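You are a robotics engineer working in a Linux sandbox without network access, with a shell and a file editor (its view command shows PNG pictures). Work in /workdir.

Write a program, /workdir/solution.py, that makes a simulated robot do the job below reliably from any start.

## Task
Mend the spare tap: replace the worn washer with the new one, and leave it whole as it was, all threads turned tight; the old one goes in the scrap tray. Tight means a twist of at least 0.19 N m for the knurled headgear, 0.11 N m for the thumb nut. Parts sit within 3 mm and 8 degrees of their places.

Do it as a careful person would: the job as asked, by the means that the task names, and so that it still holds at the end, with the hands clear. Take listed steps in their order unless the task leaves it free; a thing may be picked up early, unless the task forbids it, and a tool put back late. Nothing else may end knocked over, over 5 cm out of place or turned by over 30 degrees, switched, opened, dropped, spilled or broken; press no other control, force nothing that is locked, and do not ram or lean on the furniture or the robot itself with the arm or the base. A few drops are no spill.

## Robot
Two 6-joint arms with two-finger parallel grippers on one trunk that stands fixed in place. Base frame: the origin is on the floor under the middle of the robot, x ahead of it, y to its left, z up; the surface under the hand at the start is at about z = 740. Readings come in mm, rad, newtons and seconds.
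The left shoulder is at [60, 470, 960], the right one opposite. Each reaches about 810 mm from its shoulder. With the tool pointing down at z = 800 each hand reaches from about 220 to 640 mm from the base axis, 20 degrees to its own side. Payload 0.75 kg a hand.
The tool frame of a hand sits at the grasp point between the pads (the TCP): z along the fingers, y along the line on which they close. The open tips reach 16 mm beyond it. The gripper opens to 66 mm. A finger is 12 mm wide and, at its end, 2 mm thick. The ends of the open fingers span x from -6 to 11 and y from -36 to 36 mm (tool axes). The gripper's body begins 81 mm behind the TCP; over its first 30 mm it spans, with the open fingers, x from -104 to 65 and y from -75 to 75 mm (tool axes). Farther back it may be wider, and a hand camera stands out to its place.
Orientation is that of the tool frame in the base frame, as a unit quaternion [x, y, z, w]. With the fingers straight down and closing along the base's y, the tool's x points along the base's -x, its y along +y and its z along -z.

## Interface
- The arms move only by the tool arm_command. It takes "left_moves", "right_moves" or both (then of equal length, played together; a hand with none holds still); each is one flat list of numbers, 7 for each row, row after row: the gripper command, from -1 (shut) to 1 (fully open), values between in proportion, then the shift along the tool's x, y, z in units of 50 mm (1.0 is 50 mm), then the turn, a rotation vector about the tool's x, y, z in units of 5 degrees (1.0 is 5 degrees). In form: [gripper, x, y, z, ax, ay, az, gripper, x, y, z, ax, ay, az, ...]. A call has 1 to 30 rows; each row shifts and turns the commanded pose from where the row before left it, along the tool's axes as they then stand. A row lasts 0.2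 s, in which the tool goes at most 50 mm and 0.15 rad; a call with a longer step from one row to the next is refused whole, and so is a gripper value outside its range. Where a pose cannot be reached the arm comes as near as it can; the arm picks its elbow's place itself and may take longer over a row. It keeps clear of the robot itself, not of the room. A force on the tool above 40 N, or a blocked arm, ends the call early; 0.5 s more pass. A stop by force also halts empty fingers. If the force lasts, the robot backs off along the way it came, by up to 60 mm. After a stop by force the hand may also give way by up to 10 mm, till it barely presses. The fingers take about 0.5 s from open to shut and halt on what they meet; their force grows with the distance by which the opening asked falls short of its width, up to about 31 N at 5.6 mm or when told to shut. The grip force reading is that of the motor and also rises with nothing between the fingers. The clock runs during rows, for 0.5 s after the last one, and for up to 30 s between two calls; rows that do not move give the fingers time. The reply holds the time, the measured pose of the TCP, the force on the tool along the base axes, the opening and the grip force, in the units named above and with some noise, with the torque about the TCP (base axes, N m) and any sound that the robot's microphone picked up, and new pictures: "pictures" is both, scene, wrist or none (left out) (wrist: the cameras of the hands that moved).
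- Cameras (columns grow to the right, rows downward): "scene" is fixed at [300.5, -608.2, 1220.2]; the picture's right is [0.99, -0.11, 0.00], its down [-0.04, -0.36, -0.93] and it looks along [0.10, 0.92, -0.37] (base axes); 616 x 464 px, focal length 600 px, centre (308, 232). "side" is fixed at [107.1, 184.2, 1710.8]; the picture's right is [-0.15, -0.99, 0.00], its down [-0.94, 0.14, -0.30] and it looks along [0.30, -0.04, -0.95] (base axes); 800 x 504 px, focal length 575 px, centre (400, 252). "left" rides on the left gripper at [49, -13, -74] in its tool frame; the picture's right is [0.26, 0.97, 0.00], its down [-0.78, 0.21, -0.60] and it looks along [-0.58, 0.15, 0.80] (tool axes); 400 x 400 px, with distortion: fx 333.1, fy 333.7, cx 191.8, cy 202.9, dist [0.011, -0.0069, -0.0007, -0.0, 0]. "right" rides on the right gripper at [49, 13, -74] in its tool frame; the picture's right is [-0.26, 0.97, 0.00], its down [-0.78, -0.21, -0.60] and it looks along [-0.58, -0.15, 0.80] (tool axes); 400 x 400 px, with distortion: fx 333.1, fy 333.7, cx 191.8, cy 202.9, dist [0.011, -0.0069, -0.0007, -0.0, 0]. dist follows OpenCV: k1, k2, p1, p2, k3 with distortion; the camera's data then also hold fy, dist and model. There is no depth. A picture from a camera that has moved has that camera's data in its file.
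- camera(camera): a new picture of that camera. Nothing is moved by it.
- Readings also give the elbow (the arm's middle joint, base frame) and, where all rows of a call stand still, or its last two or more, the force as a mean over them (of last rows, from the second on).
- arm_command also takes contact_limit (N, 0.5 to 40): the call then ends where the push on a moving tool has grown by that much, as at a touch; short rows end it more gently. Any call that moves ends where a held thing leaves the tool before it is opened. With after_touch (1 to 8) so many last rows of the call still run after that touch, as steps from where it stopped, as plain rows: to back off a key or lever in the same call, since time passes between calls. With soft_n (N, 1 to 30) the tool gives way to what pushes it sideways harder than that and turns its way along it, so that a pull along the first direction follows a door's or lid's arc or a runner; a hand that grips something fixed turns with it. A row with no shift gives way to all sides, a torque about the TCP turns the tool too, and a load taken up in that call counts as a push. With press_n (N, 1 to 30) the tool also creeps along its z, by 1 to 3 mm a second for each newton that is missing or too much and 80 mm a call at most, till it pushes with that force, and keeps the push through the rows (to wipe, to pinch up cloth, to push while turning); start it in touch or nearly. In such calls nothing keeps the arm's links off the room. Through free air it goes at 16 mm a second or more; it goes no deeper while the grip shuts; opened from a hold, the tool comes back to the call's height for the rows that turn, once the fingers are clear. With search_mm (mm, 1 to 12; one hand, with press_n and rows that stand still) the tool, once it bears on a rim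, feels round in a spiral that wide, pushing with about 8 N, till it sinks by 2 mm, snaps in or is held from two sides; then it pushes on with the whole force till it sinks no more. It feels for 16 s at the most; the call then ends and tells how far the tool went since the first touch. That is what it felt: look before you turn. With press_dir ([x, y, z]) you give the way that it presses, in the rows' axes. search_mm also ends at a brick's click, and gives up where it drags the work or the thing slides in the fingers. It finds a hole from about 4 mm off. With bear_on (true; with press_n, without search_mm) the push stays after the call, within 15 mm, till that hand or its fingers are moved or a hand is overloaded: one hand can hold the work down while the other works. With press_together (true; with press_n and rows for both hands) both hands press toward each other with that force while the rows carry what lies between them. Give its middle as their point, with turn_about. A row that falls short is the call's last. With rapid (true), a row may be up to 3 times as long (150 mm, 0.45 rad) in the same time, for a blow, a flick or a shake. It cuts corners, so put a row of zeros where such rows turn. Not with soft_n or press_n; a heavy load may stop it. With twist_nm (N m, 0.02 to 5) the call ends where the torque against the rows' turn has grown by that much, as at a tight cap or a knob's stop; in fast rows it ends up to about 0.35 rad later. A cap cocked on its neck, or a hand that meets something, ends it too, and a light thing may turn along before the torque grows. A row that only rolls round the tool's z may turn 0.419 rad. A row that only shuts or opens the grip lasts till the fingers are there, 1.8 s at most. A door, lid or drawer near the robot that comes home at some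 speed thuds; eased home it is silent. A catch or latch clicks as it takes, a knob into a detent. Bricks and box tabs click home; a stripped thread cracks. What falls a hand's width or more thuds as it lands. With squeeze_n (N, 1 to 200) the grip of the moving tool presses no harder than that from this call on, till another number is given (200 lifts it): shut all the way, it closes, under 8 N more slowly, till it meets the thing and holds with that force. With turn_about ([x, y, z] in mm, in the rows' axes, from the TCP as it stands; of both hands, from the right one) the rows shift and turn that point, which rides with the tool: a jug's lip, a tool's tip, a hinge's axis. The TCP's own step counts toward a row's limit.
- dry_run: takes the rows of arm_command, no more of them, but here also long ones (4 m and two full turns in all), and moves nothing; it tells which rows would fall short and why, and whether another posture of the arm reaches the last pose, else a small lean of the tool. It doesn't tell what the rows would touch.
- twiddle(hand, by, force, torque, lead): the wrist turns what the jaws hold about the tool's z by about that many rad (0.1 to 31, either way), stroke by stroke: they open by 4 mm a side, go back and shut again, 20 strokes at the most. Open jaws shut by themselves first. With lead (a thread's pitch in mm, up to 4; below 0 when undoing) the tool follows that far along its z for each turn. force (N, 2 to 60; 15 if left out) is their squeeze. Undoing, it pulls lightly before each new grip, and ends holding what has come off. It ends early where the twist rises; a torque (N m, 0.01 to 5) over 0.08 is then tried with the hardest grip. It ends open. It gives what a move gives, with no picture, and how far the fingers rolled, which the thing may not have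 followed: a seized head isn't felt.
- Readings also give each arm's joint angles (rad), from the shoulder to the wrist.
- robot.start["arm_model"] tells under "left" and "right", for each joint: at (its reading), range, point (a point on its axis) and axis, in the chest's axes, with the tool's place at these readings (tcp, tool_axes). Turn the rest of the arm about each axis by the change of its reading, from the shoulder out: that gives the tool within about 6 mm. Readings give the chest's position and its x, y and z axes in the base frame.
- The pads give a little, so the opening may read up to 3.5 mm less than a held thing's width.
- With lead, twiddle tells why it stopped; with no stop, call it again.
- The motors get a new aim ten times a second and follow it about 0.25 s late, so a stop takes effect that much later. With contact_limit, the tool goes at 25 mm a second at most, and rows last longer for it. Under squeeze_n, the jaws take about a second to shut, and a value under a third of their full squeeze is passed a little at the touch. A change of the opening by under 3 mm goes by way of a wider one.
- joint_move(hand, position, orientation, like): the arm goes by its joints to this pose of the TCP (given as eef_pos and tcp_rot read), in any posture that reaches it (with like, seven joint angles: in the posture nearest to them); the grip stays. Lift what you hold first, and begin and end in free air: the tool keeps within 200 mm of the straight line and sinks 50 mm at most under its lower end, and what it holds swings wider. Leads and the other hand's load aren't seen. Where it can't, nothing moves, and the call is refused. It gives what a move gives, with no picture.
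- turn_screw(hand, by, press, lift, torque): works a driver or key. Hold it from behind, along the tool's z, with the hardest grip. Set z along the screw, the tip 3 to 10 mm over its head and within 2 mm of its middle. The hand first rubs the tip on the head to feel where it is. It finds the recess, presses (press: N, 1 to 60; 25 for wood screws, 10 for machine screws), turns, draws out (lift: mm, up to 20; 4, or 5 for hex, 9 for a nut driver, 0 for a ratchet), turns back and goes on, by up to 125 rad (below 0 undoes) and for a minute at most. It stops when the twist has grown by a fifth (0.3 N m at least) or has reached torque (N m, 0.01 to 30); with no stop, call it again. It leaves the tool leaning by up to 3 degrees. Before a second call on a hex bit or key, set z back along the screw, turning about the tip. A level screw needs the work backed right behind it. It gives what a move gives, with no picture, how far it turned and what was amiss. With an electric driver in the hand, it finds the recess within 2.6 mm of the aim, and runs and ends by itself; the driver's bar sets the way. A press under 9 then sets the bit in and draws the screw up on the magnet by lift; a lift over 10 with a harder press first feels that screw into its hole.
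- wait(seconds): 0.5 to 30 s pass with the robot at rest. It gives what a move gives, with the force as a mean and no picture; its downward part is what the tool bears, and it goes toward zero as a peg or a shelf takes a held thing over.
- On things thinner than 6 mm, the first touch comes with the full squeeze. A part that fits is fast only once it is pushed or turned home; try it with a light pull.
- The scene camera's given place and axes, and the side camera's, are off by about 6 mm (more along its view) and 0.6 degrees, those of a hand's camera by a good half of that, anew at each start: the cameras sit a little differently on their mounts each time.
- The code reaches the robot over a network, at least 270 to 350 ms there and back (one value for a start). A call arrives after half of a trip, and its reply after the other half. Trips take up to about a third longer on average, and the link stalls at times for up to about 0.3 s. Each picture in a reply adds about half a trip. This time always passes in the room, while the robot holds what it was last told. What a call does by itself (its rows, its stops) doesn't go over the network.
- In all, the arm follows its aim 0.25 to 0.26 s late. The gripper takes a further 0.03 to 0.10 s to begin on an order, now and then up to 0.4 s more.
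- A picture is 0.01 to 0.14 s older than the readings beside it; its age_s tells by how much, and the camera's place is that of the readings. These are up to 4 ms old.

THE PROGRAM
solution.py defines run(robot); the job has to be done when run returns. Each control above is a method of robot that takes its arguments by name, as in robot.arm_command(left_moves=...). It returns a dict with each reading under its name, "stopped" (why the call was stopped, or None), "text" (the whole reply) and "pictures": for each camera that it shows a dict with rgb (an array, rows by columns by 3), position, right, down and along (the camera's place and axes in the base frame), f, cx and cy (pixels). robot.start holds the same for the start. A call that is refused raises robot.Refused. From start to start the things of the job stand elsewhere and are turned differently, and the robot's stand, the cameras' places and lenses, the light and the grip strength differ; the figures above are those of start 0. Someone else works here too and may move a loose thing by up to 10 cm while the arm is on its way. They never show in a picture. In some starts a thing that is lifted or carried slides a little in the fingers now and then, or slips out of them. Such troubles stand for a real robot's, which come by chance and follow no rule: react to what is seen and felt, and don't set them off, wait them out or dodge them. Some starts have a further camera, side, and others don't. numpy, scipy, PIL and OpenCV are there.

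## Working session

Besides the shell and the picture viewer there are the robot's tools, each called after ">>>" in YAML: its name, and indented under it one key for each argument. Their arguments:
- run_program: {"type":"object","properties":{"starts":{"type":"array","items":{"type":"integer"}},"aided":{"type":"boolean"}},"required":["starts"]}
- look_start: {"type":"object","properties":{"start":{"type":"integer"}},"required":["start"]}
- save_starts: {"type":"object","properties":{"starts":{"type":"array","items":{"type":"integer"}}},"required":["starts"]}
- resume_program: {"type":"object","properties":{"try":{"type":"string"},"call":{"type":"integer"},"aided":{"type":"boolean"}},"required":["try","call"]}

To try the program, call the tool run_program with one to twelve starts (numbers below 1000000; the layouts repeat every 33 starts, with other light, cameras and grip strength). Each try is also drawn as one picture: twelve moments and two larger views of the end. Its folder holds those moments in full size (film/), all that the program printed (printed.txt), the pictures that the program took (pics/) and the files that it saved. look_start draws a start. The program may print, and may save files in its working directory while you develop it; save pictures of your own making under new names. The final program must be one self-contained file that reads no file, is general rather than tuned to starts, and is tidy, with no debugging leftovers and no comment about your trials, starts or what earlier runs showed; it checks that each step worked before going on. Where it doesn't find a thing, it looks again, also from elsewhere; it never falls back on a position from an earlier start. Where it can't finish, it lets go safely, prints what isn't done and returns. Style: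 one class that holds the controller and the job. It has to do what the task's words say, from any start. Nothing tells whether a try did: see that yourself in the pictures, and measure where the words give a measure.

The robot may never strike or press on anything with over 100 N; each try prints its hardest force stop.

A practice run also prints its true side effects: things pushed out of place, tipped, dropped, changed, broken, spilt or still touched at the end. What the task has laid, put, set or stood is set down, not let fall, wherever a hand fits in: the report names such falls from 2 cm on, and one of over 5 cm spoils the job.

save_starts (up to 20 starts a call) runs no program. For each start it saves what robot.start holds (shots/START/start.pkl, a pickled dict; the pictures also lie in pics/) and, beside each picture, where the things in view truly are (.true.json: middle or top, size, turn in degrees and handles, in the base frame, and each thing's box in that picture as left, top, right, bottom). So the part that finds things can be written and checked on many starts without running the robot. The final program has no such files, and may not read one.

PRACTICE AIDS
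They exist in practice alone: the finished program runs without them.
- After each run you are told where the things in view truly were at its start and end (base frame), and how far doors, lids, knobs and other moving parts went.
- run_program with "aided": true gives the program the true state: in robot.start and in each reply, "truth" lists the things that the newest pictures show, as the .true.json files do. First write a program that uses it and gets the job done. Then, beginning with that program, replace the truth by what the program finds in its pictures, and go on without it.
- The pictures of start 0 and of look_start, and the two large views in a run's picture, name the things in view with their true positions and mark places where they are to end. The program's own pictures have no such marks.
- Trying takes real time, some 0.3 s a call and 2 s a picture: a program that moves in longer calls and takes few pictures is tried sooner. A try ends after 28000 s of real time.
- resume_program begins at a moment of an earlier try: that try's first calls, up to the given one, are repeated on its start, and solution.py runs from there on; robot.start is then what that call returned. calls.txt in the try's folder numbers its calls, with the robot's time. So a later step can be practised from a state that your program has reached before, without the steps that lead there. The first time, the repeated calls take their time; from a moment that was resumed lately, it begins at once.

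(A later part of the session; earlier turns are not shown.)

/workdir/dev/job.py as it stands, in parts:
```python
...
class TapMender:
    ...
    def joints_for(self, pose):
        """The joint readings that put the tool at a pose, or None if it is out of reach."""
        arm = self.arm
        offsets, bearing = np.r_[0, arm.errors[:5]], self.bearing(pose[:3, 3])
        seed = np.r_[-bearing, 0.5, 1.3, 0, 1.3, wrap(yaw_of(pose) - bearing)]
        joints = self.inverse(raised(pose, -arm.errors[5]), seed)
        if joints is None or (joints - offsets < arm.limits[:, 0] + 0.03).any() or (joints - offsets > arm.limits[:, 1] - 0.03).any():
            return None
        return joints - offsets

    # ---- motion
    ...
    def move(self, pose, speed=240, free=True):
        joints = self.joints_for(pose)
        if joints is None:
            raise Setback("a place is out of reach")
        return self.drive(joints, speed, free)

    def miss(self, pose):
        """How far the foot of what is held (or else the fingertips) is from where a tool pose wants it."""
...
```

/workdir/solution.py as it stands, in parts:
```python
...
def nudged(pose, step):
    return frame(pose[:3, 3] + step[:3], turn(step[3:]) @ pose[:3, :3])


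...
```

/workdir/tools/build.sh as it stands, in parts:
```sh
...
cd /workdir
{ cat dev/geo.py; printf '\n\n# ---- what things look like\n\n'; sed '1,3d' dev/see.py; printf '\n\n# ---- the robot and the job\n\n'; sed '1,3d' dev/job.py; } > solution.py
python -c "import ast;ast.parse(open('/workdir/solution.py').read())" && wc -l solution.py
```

```bash
cd /workdir && cat dev/geo.py dev/see.py
```

```text
"""Mends the spare tap: strips it, swaps the washer and builds it up again, with the left hand and its camera.

Lengths are in mm and angles in rad. Poses are 4 x 4 matrices, in the base frame unless said otherwise.
"""
from contextlib import suppress
from functools import partial
from types import SimpleNamespace

import cv2
import numpy as np
from scipy import ndimage
from scipy.optimize import least_squares
from scipy.spatial.transform import Rotation

BENCH = 740.0
UP = np.array([0.0, 0.0, 1.0])
OPEN = 66.0
FINGERTIP = 16.0
STROKE = np.radians(300)
STEEPEST = np.radians(44)  # the lean at which the gripper's body still clears the bench
LEANS = np.radians([50, 10, 44])  # the most that a loaded hand may lean: camera down, sideways, camera up
SWEEPS = ((390, 400), (300, 340), (430, 355))  # the camera's distance from the shoulder and its height, when searching

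MOVING = [0, 1, 3, 4, 5, 6]  # the readings of the six joints that move
FINE = [1, 3, 4, 5]  # shoulder and wrist: enough for small corrections, and free of the elbow's stick-slip
SAG = np.array([0, -7, 2.5, 8, -4, -3]) / 1000  # the middle of the band within which a joint trails its aim
STICK = np.array([4, 13, 8.5, 1, 1, 4]) / 1000  # half that band for a joint at rest
SLIDE = np.array([3.5, 10, 6, 1, 1, 4]) / 1000  # and for one that moves


def part(seat, entry, hold, ahead, waist, width, opening, thread=None):
    """seat, entry: the height of its foot on the tap, and where it first meets the tap on its way down;
    hold, ahead: where the TCP stands above and behind its foot; waist: how far up it is gripped when it has fallen over;
    width, opening: of the fingers on it and around it."""
    return SimpleNamespace(seat=seat, entry=entry, hold=hold, ahead=ahead, waist=waist, width=width, opening=opening,
                           thread=thread)


def threaded(pitch, length, tight, lowest):
    """tight: the twist that is asked for, in N m; lowest: the TCP's height at which the turning fingers clear the tap."""
    return SimpleNamespace(pitch=pitch, length=length, tight=tight, lowest=lowest)


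PARTS = {
    "nut": part(136.5, 146, 17, 0.5, 8, 21.8, 36, threaded(1, 6.5, 0.11, 155.5)),
    "handle": part(124, 146, 3, 3, 6, 58, 66),
    "bell": part(78, 106, 20, 2, 15, 47.3, 66),
    "headgear": part(70, 97, 22, 0.5, 16, 37.2, 52, threaded(2, 6, 0.19, 98)),
    "worn washer": part(58, 78, 40, 2.5, 30, 10.5, 30),
    "new washer": part(58, 78, 40, 2.5, 30, 10.5, 30),
}


class Setback(Exception):
    """A step did not work."""


# ---- geometry

def unit(vectors):
    return vectors / (np.linalg.norm(vectors, axis=-1, keepdims=True) + 1e-12)


def turn(vector):
    return cv2.Rodrigues(np.asarray(vector, float))[0]


def turn_of(matrix):
    return Rotation.from_matrix(matrix).as_rotvec()


def frame(position=(0, 0, 0), axes=np.eye(3)):
    pose = np.eye(4)
    pose[:3, :3], pose[:3, 3] = axes, position
    return pose


def carry(pose, points):
    return np.asarray(points, float) @ pose[:3, :3].T + pose[:3, 3]


def nudged(pose, step):
    return frame(pose[:3, 3] + step[:3], turn(step[3:]) @ pose[:3, :3])


def gap(pose, other):
    return np.r_[pose[:3, 3] - other[:3, 3], turn_of(pose[:3, :3] @ other[:3, :3].T)]


def alike(pose, other):
    return (abs(gap(pose, other)) < [8, 8, 8, 0.6, 0.6, 0.6]).all()


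def square(axes):
    u, _, vt = np.linalg.svd(np.array(axes, float).T)
    return u @ vt


def upright(position, yaw=0.0):
    return frame(position, turn(UP * yaw))


def downward(position, yaw):
    return upright(position, yaw) @ np.diag([-1.0, 1.0, -1.0, 1.0])


def yaw_of(pose):
    return np.arctan2(-pose[0, 1], pose[1, 1])


def lean_of(pose):
    """How far a pose's z axis is from pointing straight down."""
    return np.arccos(np.clip(-pose[2, 2], -1, 1))


def lying(pose):
    return pose[2, 2] < 0.5


def raised(pose, height):
    return frame(UP * height) @ pose


def at_height(pose, height):
    return raised(pose, BENCH + height - pose[2, 3])


def apart(point, other):
    return np.linalg.norm((point - other)[..., :2], axis=-1)


def wrap(angle, period=2 * np.pi):
    return (angle + period / 2) % period - period / 2
from geo import *


def lathe(*profile):
    """Points of a convex turned body, given as (radius, height) pairs."""
    angles = np.arange(48) * np.pi / 24
    return np.vstack([np.c_[r * np.cos(angles), r * np.sin(angles), np.full(48, z)] for r, z in profile])


def block(xs, ys, zs, rounding=None):
    corners = np.array(np.meshgrid(xs, ys, zs), float).reshape(3, -1).T
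    return corners if rounding is None else (corners[:, None] + rounding[::3]).reshape(-1, 3)


def ball(radius):
    return lathe(*[(radius * np.cos(a), radius * np.sin(a)) for a in np.linspace(-1.4, 1.4, 7)])


def cross(base):
    arm = block((10, 26.3), (-1.9, 1.9), (base + 4.1, base + 7.9), ball(3.7))
    arms = [("red", arm @ turn(UP * k * np.pi / 2)) for k in range(4)]
    return [("red", lathe((11.5, base), (11.5, base + 12.4)))] + arms


def washer(colour, foot):
    return [(colour, lathe((12.6, 6), (12.6, 8))), (foot, lathe((12.5, 0), (12.5, 6))),
            (colour, lathe((5.6, 8), (5.6, 38), (4.6, 39)))]


# A shape is a list of convex pieces, each with its colour (None: any), standing on z = 0.
SHAPES = {
    "nut": [("brass", lathe((11.4, 0), (11.4, 14), (7, 16))), ("blue", lathe((6.05, 16.5)))],
    "handle": cross(0) + [(None, block((-4.9, 4.9), (-4.9, 4.9), (12.5,)))],
    "bell": [("pale", lathe((17, 36.3), (13, 39), (7, 40))), ("dull", lathe((7, 40.1))),
             (None, lathe((24, 0), (24, 24), (21, 33), (17, 36.3)))],
    "headgear": [("brass", lathe((19.2, 8), (19.2, 22))), ("brass", lathe((13, 0), (13, 8))),
                 ("brass", lathe((12, 22), (12, 35), (9, 38))), ("brass", lathe((6, 38), (6, 54))),
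                 ("brass", block((-4, 4), (-4, 4), (54, 66))), ("brass", lathe((2.9, 66), (2.9, 75), (2, 76)))],
    "worn washer": washer("green", None),
    "new washer": washer("brass", None),
    "tray": [("dark", block((-32, 32), (-49.5, 49.5), (0, 26), lathe((10, 0))))],
    "body": [("blue", block((-30, 95), (-45, 45), (0, 5))), ("blue", block((18, 42), (-67, 67), (0, 3))),
             (None, lathe((10, 18), (17.5, 24), (17.5, 70))), (None, lathe((25, 69), (25, 78))),
             (None, lathe((27, 5), (18, 66)) + [62, 0, 0]),
             (None, block((0, 62), (-18, 18), (25, 70))), ("brass", block((-55, -25), (-4, 4), (50, 58))),
             (None, block((-75, -20), (-11, 11), (25, 60)))],
}
SHAPES["spindle"] = SHAPES["headgear"][:2:-1]
SHAPES["tap"] = SHAPES["body"] + cross(124) + [(None, lathe((24, 78), (24, 112))), (None, lathe((12, 137), (12, 153)))]
TIPPED = {"worn washer": [1.8], "new washer": [1.8], "headgear": [1.88], "nut": [np.pi / 2, np.pi],
          "bell": [np.pi / 2, 1.95, 2.3, np.pi]}  # the tilts at which a part can come to rest after a fall
SQUARE_TURNS = np.radians(np.arange(0, 90, 1.5))
WOOD = np.array([143, 119, 93], np.float32)  # pictures are balanced so that the bench has this colour
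NOTHING = SimpleNamespace(pose=np.eye(4), score=0.0)


def points_of(name):
    return np.vstack([points for _, points in SHAPES[name]])


def height_of(name):
    return points_of(name)[:, 2].max()


def radius_of(name):
    return np.linalg.norm(points_of(name)[:, :2], axis=1).max()


def shape_of(name, pose, view):
    """A thing's shape as it shows in a view: a fallen bell is grey only inside, and where its chrome mirrors the room."""
    if name != "bell" or not lying(pose):
        return SHAPES[name]
    points = points_of(name)
    normals = unit(np.vstack([points - np.outer(points[:, 2].clip(0, 21), UP), -UP]))  # the last is that of the rim
    sight = unit(carry(np.linalg.inv(pose), view.pose[:3, 3]) - 20 * UP)
    facing = normals @ sight
    skyward = (facing > 0) & ((2 * facing[:, None] * normals - sight) @ pose[2, :3] > -0.2)
    flank, mouth = points[skyward[:-1]], lathe((24 if skyward[-1] else 21, 0))
    pieces = [piece for piece, shows in ((flank, len(flank) > 12), (mouth, facing[-1] > 0.1)) if shows]
    return [("grey", piece) for piece in pieces or [points]]


def resting(name, tilt):
    """The pose of a part that is tilted by a rotation vector and has its lowest point at z = 0."""
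    axes = turn(tilt)
    return frame(-UP * (points_of(name) @ axes[2]).min(), axes)


def rests(name, fallen=False):
    """The ways in which a thing may rest: for each way a list of poses, turned about the vertical."""
    yaws = np.radians(np.arange(0, {"handle": 90, "tray": 180, "tap": 360}.get(name, 1), 15))
    levels = [BENCH] + [BENCH + height_of("nut")] * (name == "handle")
    ways = [[upright(UP * level, yaw) for yaw in yaws] for level in levels]
    for tilt in TIPPED.get(name, []) * fallen:
        pose = resting(name, [0, tilt, 0])
        ways.append([upright(UP * BENCH, np.radians(yaw)) @ pose for yaw in range(180, 540, 15 if shows_turn(name, pose) else 360)])
    return ways


def shows_turn(name, pose):
    return name in ("tray", "handle") or abs(pose[2, 2]) < 0.8


def level_doubt(shift, spin):
    """The doubt of a pose that can only shift along the bench and turn on it."""
    return np.r_[shift, shift, 1e-3, 1e-5, 1e-5, max(spin, 1e-5)]


def ramp(values, low, high):
    return np.clip((values - low) / (high - low), 0, 1)


def wood_colour(views):
    """The bench's colour: that of the warm part of pictures whose rest is mostly grey."""
    pixels = np.vstack([view.raw.reshape(-1, 3) for view in views])
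    warmth = np.log((pixels[:, 0] + 6) / (pixels[:, 2] + 6))
    return np.median(pixels[warmth > np.percentile(warmth, [20, 90]).mean()], axis=0)


def balanced(raw, wood):
    """A picture freed of the camera's brightness and colour cast."""
    ratios = np.log((raw + 6) / (wood + 6))
    wooden = (np.ptp(ratios, axis=-1) < 0.15) & (abs(ratios[..., 1]) < 0.6)
    return raw * (WOOD / (np.median(raw[wooden], axis=0) if wooden.sum() > 500 else wood))


def colour_maps(view):
    """How much each pixel looks like each material."""
    r, light, b = np.log((view.smooth + 6) / (WOOD + 6)).transpose(2, 0, 1)
    warm, yellow = r - light, light - b
    red, blue = ramp(warm, 0.3, 0.6), ramp(-yellow, 0.26, 0.42)
    grey = ramp(-yellow - warm, 0.12, 0.24) * (1 - blue)
    pale = grey * ramp(light, -0.6, -0.3)
    glare = ramp(np.maximum(view.raw, view.smooth)[..., 1], 215, 240) * ramp(light, 0.3, 0.45)
    glare *= np.maximum(ramp(yellow, -0.14, -0.08), ramp(cv2.blur(pale, (61, 61)), 0.25, 0.15))
    green, near = view.smooth[..., 1], np.ones((7, 7))
    halo = cv2.dilate(1 - pale, near) * ramp((cv2.erode(green, near) + cv2.dilate(green, near)) / 2 - green, -15, 15)
    return {"red": red, "blue": blue, "green": ramp(-warm, 0.24, 0.4) * ramp(yellow, -0.25, -0.15),
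            "brass": np.maximum(ramp(yellow, 0.06, 0.26) * (1 - red) * ramp(warm, -0.3, -0.2), glare),
            "grey": grey, "pale": pale, "dull": np.maximum(1 - pale, halo), "dark": grey * ramp(-light, -0.1, 0.1),
            "wood": ramp(-abs(yellow) - abs(warm), -0.2, -0.14) * ramp(light, -0.8, -0.6)}


def make_view(picture):
    return SimpleNamespace(
        raw=cv2.GaussianBlur(np.asarray(picture["rgb"], np.float32), (0, 0), 0.7),
        given=frame(picture["position"], square([picture[k] for k in ("right", "down", "along")])),
        focal=np.array([picture["f"], picture.get("fy", picture["f"])]),
        centre=np.array([picture["cx"], picture["cy"]]), dist=np.array(picture.get("dist", np.zeros(5)), float))


def finger_depths(view, camera, width):
    """For each pixel, the depth at which a finger blocks the sight; camera is in the tool's frame."""
    pixels = np.indices(view.smooth.shape[:2])[::-1].transpose(1, 2, 0)
    rays = np.dstack([(pixels - view.centre) / view.focal, np.ones(pixels.shape[:2])]) @ camera[:3, :3].T
    depths = np.full(pixels.shape[:2], np.inf)
    for side in (-1, 1):
        faces = np.array([[0, -side, -0.09], [0, side, 0.42], [-1, 0, 0.34], [1, 0, 0.24], [0, 0, 1]])
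        limits = np.array([-1.2 - width / 2, 9.2 + width / 2, 7.5, 12.8, 16])
        slopes = rays @ faces.T
        crossings = (limits - faces @ camera[:3, 3]) / np.where(slopes == 0, 1e-9, slopes)
        near, far = np.where(slopes < 0, crossings, 0).max(-1), np.where(slopes < 0, np.inf, crossings).min(-1)
        depths = np.minimum(depths, np.where(near < far, near, np.inf))
    return depths


def project(view, points, camera=None):
    camera = view.pose if camera is None else camera
    local = (np.asarray(points, float) - camera[:3, 3]) @ camera[:3, :3]
    depth = np.maximum(local[..., 2], 1.0)
    x, y = np.clip(local[..., 0] / depth, -2, 2), np.clip(local[..., 1] / depth, -2, 2)
    k1, k2, p1, p2, k3 = view.dist
    r = x * x + y * y
    gain = 1 + r * (k1 + r * (k2 + r * k3))
    bent = [x * gain + 2 * p1 * x * y + p2 * (r + 2 * x * x), y * gain + p1 * (r + 2 * y * y) + 2 * p2 * x * y]
    return np.stack(bent, -1) * view.focal + view.centre


def on_level(view, pixel, height):
    flat = cv2.undistortPoints(((np.asarray(pixel, float) - view.centre) / view.focal).reshape(1, 1, 2), np.eye(3), view.dist)
    ray = view.pose[:3, :3] @ np.r_[flat.ravel(), 1]
    return view.pose[:3, 3] + ray * (height - view.pose[2, 3]) / min(ray[2], -0.05)


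def depth_of(points, camera):
    return (points - camera[:3, 3]) @ camera[:3, 2]


def sample(image, pixels, order=1):
    return ndimage.map_coordinates(image, [pixels[..., 1], pixels[..., 0]], order=order, mode="nearest")


def inside(view, pixels):
    return ((pixels > 3) & (pixels < np.array(view.smooth.shape[1::-1]) - 4)).all(-1)


def unblocked(view, camera, points, tangents):
    shown = sample(view.blocked, project(view, points, camera), 0) > depth_of(points, camera)
    return points[shown], tangents[shown]


def find_edges(view, camera, points, tangents, reach, signal, inner, outer, channels=None):
    """Looks across an outline (inside on the tangent's left) for a drop in signal from an inner to an outer area.
    The edge is then put where the channels (or else the signal) change fastest."""
    pixels = project(view, points, camera)
    along = project(view, points + 0.1 * tangents, camera) - pixels
    normals = unit(along[:, ::-1] * [-1, 1])
    steps = np.arange(-reach - 3, reach + 3.01, 0.5)
    track = pixels[:, None] + normals[:, None] * steps[:, None]
    values = sample(signal, track)
    drop = np.roll(values, 2, 1) - np.roll(values, -2, 1)
    valid = (np.roll(sample(inner, track), 5, 1) > 0.5) & (np.roll(sample(outer, track), -5, 1) > 0.5)
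    valid &= inside(view, track) & (drop >= np.roll(drop, 1, 1)) & (drop >= np.roll(drop, -1, 1))
    valid[:, :6] = valid[:, -6:] = False
    best = np.where(valid, drop * (1 - 0.4 * abs(steps) / reach), 0).argmax(1)
    rows = np.arange(len(best))
    found = valid[rows, best] & (drop[rows, best] > 0.04)
    change = sum(np.gradient(sample(channel, track), axis=1) ** 2 for channel in channels or [signal])
    best = (change * (abs(np.arange(len(steps)) - best[:, None]) <= 3)).argmax(1).clip(1, len(steps) - 2)
    before, peak, after = (change[rows, best + i] for i in (-1, 0, 1))
    shift = steps[best] + 0.25 * np.clip((before - after) / (before - 2 * peak + after - 1e-9), -1, 1)
    return np.c_[points, pixels + normals * shift[:, None], normals][found & (peak >= before) & (peak >= after)]


def misfit(view, camera, edges):
    return ((project(view, edges[:, :3], camera) - edges[:, 3:5]) * edges[:, 5:]).sum(1)


def line(start, end, count, trim=0.08):
    start, end = np.array(start, float), np.array(end, float)
    points = start + (end - start) * np.linspace(trim, 1 - trim, count)[:, None]
    return points, np.tile(unit(end - start), (count, 1))


def ring(centre, radius):
    spokes = lathe((1, 0))[::3]
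    return np.array(centre) + radius * spokes, np.cross(UP, spokes)


def outline(pieces):
    return [np.vstack(column) for column in zip(*pieces)]


def plate_edges(view, camera, reach):
    """Edges of the blue base plate, its lugs, its screws and the nut's blue dot; camera is in the tap's frame."""
    sides = []
    for x0, x1, y0, y1, top, skip in ((-30, 95, -44.9, 44.9, 5, None), (18, 42, 45, 67, 3.1, 0), (18, 42, -67, -45, 3.1, 2)):
        corners = np.array([[x0, y0], [x1, y0], [x1, y1], [x0, y1], [x0, y0]], float)
        for i in set(range(4)) - {skip}:
            a, b = corners[i:i + 2]
            height = 1.9 if (camera[:2, 3] - a) @ [b[1] - a[1], a[0] - b[0]] > 0 else top
            sides.append(line([*a, height], [*b, height], int(np.linalg.norm(b - a) / 3.3)))
    red, blueness = view.smooth[..., 0] / 255, (view.smooth[..., 2] - view.smooth[..., 0]) / 255
    blue, wood = view.maps["blue"], view.maps["wood"]
    sides, screws, dot = (unblocked(view, camera, *outline(pieces)) for pieces in (
        sides, [ring((30, y, 6.4), 4.45) for y in (-57, 57)], [ring((0, 0, 153), 6)]))
    return np.vstack([find_edges(view, camera, *sides, reach, blueness, blue, wood),
                      find_edges(view, camera, *screws, reach, red, red + 0.15, blue),
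                      find_edges(view, camera, *dot, reach, blueness, blue, 1 - blue)])


def finger_edges(view, camera, reach):
    pieces = []
    for side in (-1, 1):
        path = np.array([[12.5, 10.4, -4.7], [8.45, 2, 15.3], [8.45, 0, 15.3], [-1.5, 0, 15.3], [-8.3, 1.8, -4.7]])
        path[:, 1] = side * (path[:, 1] + view.width / 2)
        pieces += [line(*path[i:i + 2][::side], 10, 0.15) for i in (0, 2, 3)]
    light = view.smooth.max(-1) / 255
    return find_edges(view, camera, *outline(pieces), reach, -light, 0.775 - light, light + 0.165)


def draw(view, camera, shape):
    """Which piece of a shape shows at each pixel (-1: none), and the corners of each piece's outline."""
    labels, hulls = np.full(view.smooth.shape[:2], -1, np.int16), {}
    offsets = [points.mean(0) - camera[:3, 3] for _, points in shape]
    for index in np.argsort([-abs(offset[2]) - 0.01 * np.linalg.norm(offset) for offset in offsets]):
        points = shape[index][1]
        pixels = project(view, points, camera)
        hull = cv2.convexHull(pixels.astype(np.float32), clockwise=True, returnPoints=False).ravel()
        cv2.fillConvexPoly(labels, np.rint(pixels[hull] * 16).astype(np.int32), int(index), shift=4)
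        hulls[index] = points[hull]
    return labels, hulls


def shape_edges(view, camera, reach, shape):
    """The edges found where a shape's pieces border on another colour.
    Seen from the side, shiny round parts fade into the bench, so that only their hue tells where they end."""
    channels = cv2.split(view.smooth) if camera[2, 3] > 0.45 * np.linalg.norm(camera[:3, 3]) else None
    labels, hulls = draw(view, camera, shape)
    names = np.array([name or "any" for name, _ in shape] + ["around"])
    spacing = 2.5 * depth_of(np.zeros(3), camera) / view.focal[0]
    edges = [np.zeros((0, 7))]
    for index, hull in hulls.items():
        name = names[index]
        if name == "any":
            continue
        loop = np.vstack([hull, hull[:1]])
        way = np.r_[0, np.linalg.norm(np.diff(loop, axis=0), axis=1).cumsum()]
        marks = np.arange(0, way[-1], spacing)
        points, ahead = (np.transpose([np.interp(marks + on, way, column, period=way[-1]) for column in loop.T]) for on in (0, 0.2))
        pixels = project(view, points, camera)
        along = project(view, ahead, camera) - pixels
        across = 2 * unit(along[:, ::-1] * [-1, 1])
        beyond = names[sample(labels, pixels + across, 0)]
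        shown = (sample(labels, pixels - across, 0) == index) & (beyond != name) & (beyond != "any")
        shown &= (beyond == "around") | (index > 0)
        colour = view.maps[name]
        edges.append(find_edges(view, camera, *unblocked(view, camera, points[shown], (ahead - points)[shown] * 5), reach,
                                colour, colour, 1 - colour, channels))
    return np.vstack(edges)


def stencil(view, camera, shape):
    """The areas (colour, mask) that a shape would show, and the band around it."""
    labels = draw(view, camera, shape)[0]
    names = np.array([name or "any" for name, _ in shape] + ["around"])
    areas = [(name, (names == name)[labels]) for name in sorted(set(names) - {"any", "around"})]
    areas = [(name, area) for name, area in areas if name == shape[0][0] or cv2.erode(np.uint8(area), np.ones((5, 5))).any()]
    away = cv2.distanceTransform((labels < 0).astype(np.uint8), cv2.DIST_L2, 3)
    return areas, (away > 1) & (away < 2.5 + 3 * view.focal[0] / max(depth_of(np.zeros(3), camera), 50))


def likeness(view, camera, shape):
    """From 0 to 1: how well the picture agrees with a shape; camera is in the shape's frame."""
    areas, band = stencil(view, camera, shape)
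    middle = shape[0][1].mean(0)
    clear = view.blocked > depth_of(middle, camera) + 10
    if not inside(view, project(view, middle, camera)) or not (band & clear).any():
        return 0.0
    shares = [view.maps[name][area & clear].sum() / max((area & clear).sum(), 0.5 * area.sum(), 1) for name, area in areas]
    framed = inside(view, project(view, np.vstack([points for _, points in shape]), camera)).mean()
    return float(np.prod(shares) ** (1 / len(shares)) * (1 - view.maps[shape[0][0]][band & clear].mean()) * framed ** 0.5)


def fit_pose(view, guess, doubt, measure, reaches, camera_of=lambda pose: pose, noise=0.33):
    """Moves a pose, by about doubt at most, until a known outline lies on the edges in a picture."""
    x = np.zeros(6)
    for reach in reaches:
        edges = measure(view, camera_of(nudged(guess, x * doubt)), reach)
        if len(edges) < 8:
            return None

        def residuals(x):
            return np.r_[misfit(view, camera_of(nudged(guess, x * doubt)), edges) * 2 / reach / noise, x]
        x = least_squares(residuals, x, loss="soft_l1", max_nfev=20).x
    pose = nudged(guess, x * doubt)
    errors = misfit(view, camera_of(pose), edges)
    good = abs(errors) < 2.5 * noise
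    return SimpleNamespace(pose=pose, edges=edges[good], errors=errors[good], count=good.sum(), share=good.mean())


def weighed(view, fit, scatter):
    """A fitted camera pose, freed of its first guess, and a matrix that turns a departure from it into deviations."""
    steps = np.r_[0.01, 0.01, 0.01, 1e-4, 1e-4, 1e-4]
    slopes = np.array([misfit(view, nudged(fit.pose, step), fit.edges) - fit.errors for step in np.diag(steps)]).T / steps / 0.3
    information = slopes.T @ slopes + np.diag(1e-4 / scatter ** 2)
    weight = np.linalg.inv(np.linalg.inv(information) + np.diag(scatter ** 2))
    return nudged(fit.pose, -np.linalg.solve(information, slopes.T @ fit.errors / 0.3)), np.linalg.cholesky((weight + weight.T) / 2).T


def fit_shape(view, shape, guess, doubt, camera, reaches):
    """The fitted pose of a shape, given in the same frame as the camera, with its likeness."""
    def camera_of(pose):
        return np.linalg.inv(pose) @ camera
    fit = fit_pose(view, guess, doubt, partial(shape_edges, shape=shape), reaches, camera_of, 0.8)
    pose = fit.pose if fit else guess
    return SimpleNamespace(pose=pose, score=likeness(view, camera_of(pose), shape) if fit else 0.0, fit=fit)


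def refit(view, name, pose, unsure, reaches):
    """Fits a loose thing that rests near a pose."""
    doubt = unsure * level_doubt(3, 0.1 * shows_turn(name, pose))
    return fit_shape(view, shape_of(name, pose, view), pose, doubt, view.pose, reaches)


def slide(view, shape, pose):
    """Shifts a shape along the bench to where its colours match best nearby."""
    areas, band = stencil(view, np.linalg.inv(pose) @ view.pose, shape)
    left, top, width, height = cv2.boundingRect(band.astype(np.uint8))
    if not width:
        return 0.0, pose
    margin = min(width, height) // 3 + 4
    layers = [(name, area / max(area.sum(), 1) / len(areas)) for name, area in areas] + [(shape[0][0], band / -band.sum())]
    response = 0
    for name, weights in layers:
        colour = np.pad(np.where(np.isinf(view.blocked), view.maps[name], 0.3), margin, constant_values=0.3)
        response = response + cv2.matchTemplate(
            colour[top:top + height + 2 * margin, left:left + width + 2 * margin].astype(np.float32),
            weights[top:top + height, left:left + width].astype(np.float32), cv2.TM_CCORR)
    _, score, _, corner = cv2.minMaxLoc(response)
    middle = carry(pose, shape[0][1].mean(0))
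    return score, frame(on_level(view, project(view, middle) + corner - margin, middle[2]) - middle) @ pose


def locate(view, name, rests):
    """The likely poses, best first, of a thing that rests in one of the given ways."""
    material, points = ("grey", points_of(name)) if name == "bell" and lying(rests[0]) else SHAPES[name][0]
    middle = carry(rests[0], points.mean(0))
    size = 0.25 * np.ptp(points, axis=0).max() * view.focal[0] / (view.pose[2, 3] - middle[2])
    colour = view.maps[material] * np.isinf(view.blocked).astype(np.float32)
    heat = cv2.GaussianBlur(colour, (0, 0), size) - 0.7 * cv2.GaussianBlur(colour, (0, 0), 3 * size)
    peaks = np.argwhere((heat == ndimage.maximum_filter(heat, int(3 * size) + 1)) & (heat > 0.13))
    found = []
    for pixel in sorted(peaks, key=lambda peak: -heat[tuple(peak)])[:10]:
        spot = on_level(view, pixel[::-1], middle[2])
        starts = [frame((spot - carry(rest, points.mean(0))) * [1, 1, 0]) @ rest for rest in rests]
        score, pose = max((slide(view, shape_of(name, start, view), start) for start in starts), key=lambda result: result[0])
        if score > 0.25:
            shape, doubt = shape_of(name, pose, view), level_doubt(5, 0.15 * (len(rests) > 1))
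            found.append(fit_shape(view, shape, slide(view, shape, pose)[1], doubt, view.pose, (6, 3, 2)))
    return sorted(found, key=lambda sighting: -sighting.score)


def screen(view, shape, pose):
    """Counts what lies behind a known thing, and the thing itself, as hidden."""
    covered = cv2.dilate((draw(view, np.linalg.inv(pose) @ view.pose, shape)[0] >= 0).astype(np.uint8), np.ones((7, 7)))
    view.blocked = np.where(covered, 0, view.blocked)


def square_scores(view, foot):
    """How well the edges of the spindle's square show at each of SQUARE_TURNS, for a headgear standing at foot."""
    camera = frame(-foot) @ view.pose
    scores, light = [], np.log(view.smooth.sum(-1) + 30)
    for angle in SQUARE_TURNS:
        corners = np.array([[4, 4, 0], [-4, 4, 0], [-4, -4, 0], [4, -4, 0]]) @ turn(-UP * angle)
        facing = [(camera[:3, 3] - (a + b) / 2) @ (a + b) > 0 for a, b in zip(corners, np.roll(corners, -1, 0))]
        pieces = []
        for i, (a, b) in enumerate(zip(corners, np.roll(corners, -1, 0))):
            pieces += [line(a + UP * z, b + UP * z, 10, 0.1) for z in (54, 65.7) if facing[i]]
            pieces += [line(a + UP * 54, a + UP * 66, 10, 0.1)] * int(facing[i] or facing[i - 1])
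        points, tangents = outline(pieces)
        pixels = project(view, points, camera)
        along = project(view, points + 0.1 * tangents, camera) - pixels
        normals = unit(along[:, ::-1] * [-1, 1])
        track = sample(light, pixels[:, None] + normals[:, None] * np.arange(-3, 3.1, 0.5)[:, None])
        steps = np.clip(track[:, 3:] - track[:, :-3], -0.25, 0.25).reshape(len(pieces), 10, -1)
        lengths = np.linalg.norm(along, axis=1).reshape(-1, 10).mean(1)
        scores.append(np.average(abs(steps.mean(1)).max(1), weights=lengths))
    return np.array(scores)
```

```bash
cd /workdir && cat tmp/ed.py && python - <<'E'
import re
p='dev/job.py'; s=open(p).read()
old='''        if joints is None or (joints - offsets < arm.limits[:, 0] + 0.03).any() or (joints - offsets > arm.limits[:, 1] - 0.03).any():
            return None
        return joints - offsets
'''
new='''        if joints is None:
            return None
        joints -= offsets
        return joints if ((joints > arm.limits[:, 0] + 0.03) & (joints < arm.limits[:, 1] - 0.03)).all() else None
'''
assert old in s; open(p,'w').write(s.replace(old,new))
p='dev/see.py'; s=open(p).read()
old='''    return nudged(fit.pose, -np.linalg.solve(information, slopes.T @ fit.errors / 0.3)), np.linalg.cholesky((weight + weight.T) / 2).T
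'''
new='''    pose = nudged(fit.pose, -np.linalg.solve(information, slopes.T @ fit.errors / 0.3))
    return pose, np.linalg.cholesky((weight + weight.T) / 2).T
'''
assert old in s; open(p,'w').write(s.replace(old,new))
E
tools/build.sh; awk '{print length}' solution.py | sort -n | tail -8; python -m pyflakes solution.py 2>&1 | head; grep -n "open(\|import \|print(" solution.py; cat tmp/reg.py | head -60
```

```text
def sub(s,a,b,n=1):
    assert s.count(a)>=1,a
    assert n!=1 or s.count(a)==1,a
    return s.replace(a,b)
def cut(s,a,b,new):
    assert s.count(a)==1,a
    i=s.index(a); j=s.index(b,i); return s[:i]+new+s[j:]
def fsub(f,a,b):
    f='/workdir/'+f; s=sub(open(f).read(),a,b); open(f,'w').write(s)
def fcut(f,a,b,new):
    f='/workdir/'+f; s=cut(open(f).read(),a,b,new); open(f,'w').write(s)
1549 solution.py
126
127
128
128
130
131
132
132
python3.13: No module named pyflakes
5:from contextlib import suppress
6:from functools import partial
7:from types import SimpleNamespace
9:import cv2
10:import numpy as np
11:from scipy import ndimage
12:from scipy.optimize import least_squares
13:from scipy.spatial.transform import Rotation
1034:    def footprint(self, points):
1040:        bench = self.footprint(self.cells[ndimage.binary_opening(self.bare, iterations=3)])
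1050:        known = np.max([self.footprint(points) * (points[:, 2].max() - BENCH) for points in pieces], axis=0)
1517:                print(f"Setback: {trouble}.")
1532:            print(f"The hand stays where it is because {trouble}.")
1542:            print("The tap is mended.")
1544:            print(f"Stopped because {trouble}. Not done: {', '.join(step[0] for step in steps)}.")
import sys,glob,pickle,numpy as np
sys.path.insert(0,sys.argv[1])
from job import *
out={}
for run in sorted(glob.glob('/workdir/runs/052_*')+glob.glob('/workdir/runs/055_*')):
    marks=[l.split('MARK')[1].split() for l in open(run+'/log.txt') if 'MARK' in l]
    for m in marks[:11]:
        if m[0]=='withdraw': continue
        name=' '.join(m[1:-1]).strip("(',)"); s=TapMender.__new__(TapMender); s.__dict__.update(pickle.load(open(f'{run}/state_{m[-1]}.pkl','rb')))
        if not hasattr(s,'bare') or not hasattr(s,'stood'): continue
        s.tried_grasps=[]; s.tried_places=[]
        try:
            if m[0]=='put_on' and name in s.places: p=s.best_grasp(name); r=np.r_[p[:2,3],np.degrees([yaw_of(p),lean_of(p)])]
            elif m[0]=='take_off' and name in('nut','bell','headgear'):
                s.held=name; s.mounted=[x for x in s.mounted if x!=name]; s.in_hand=np.linalg.inv(s.gripping(name,s.on_axis(0),0))@upright(s.on_axis(0)); p,y=s.free_place(name); r=np.r_[p[:2],np.degrees(y),0]
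            else: continue
        except Setback as e: r=np.zeros(4)
        out[run[-11:],m[0],name]=r
pickle.dump(out,open(sys.argv[2],'wb'))
```

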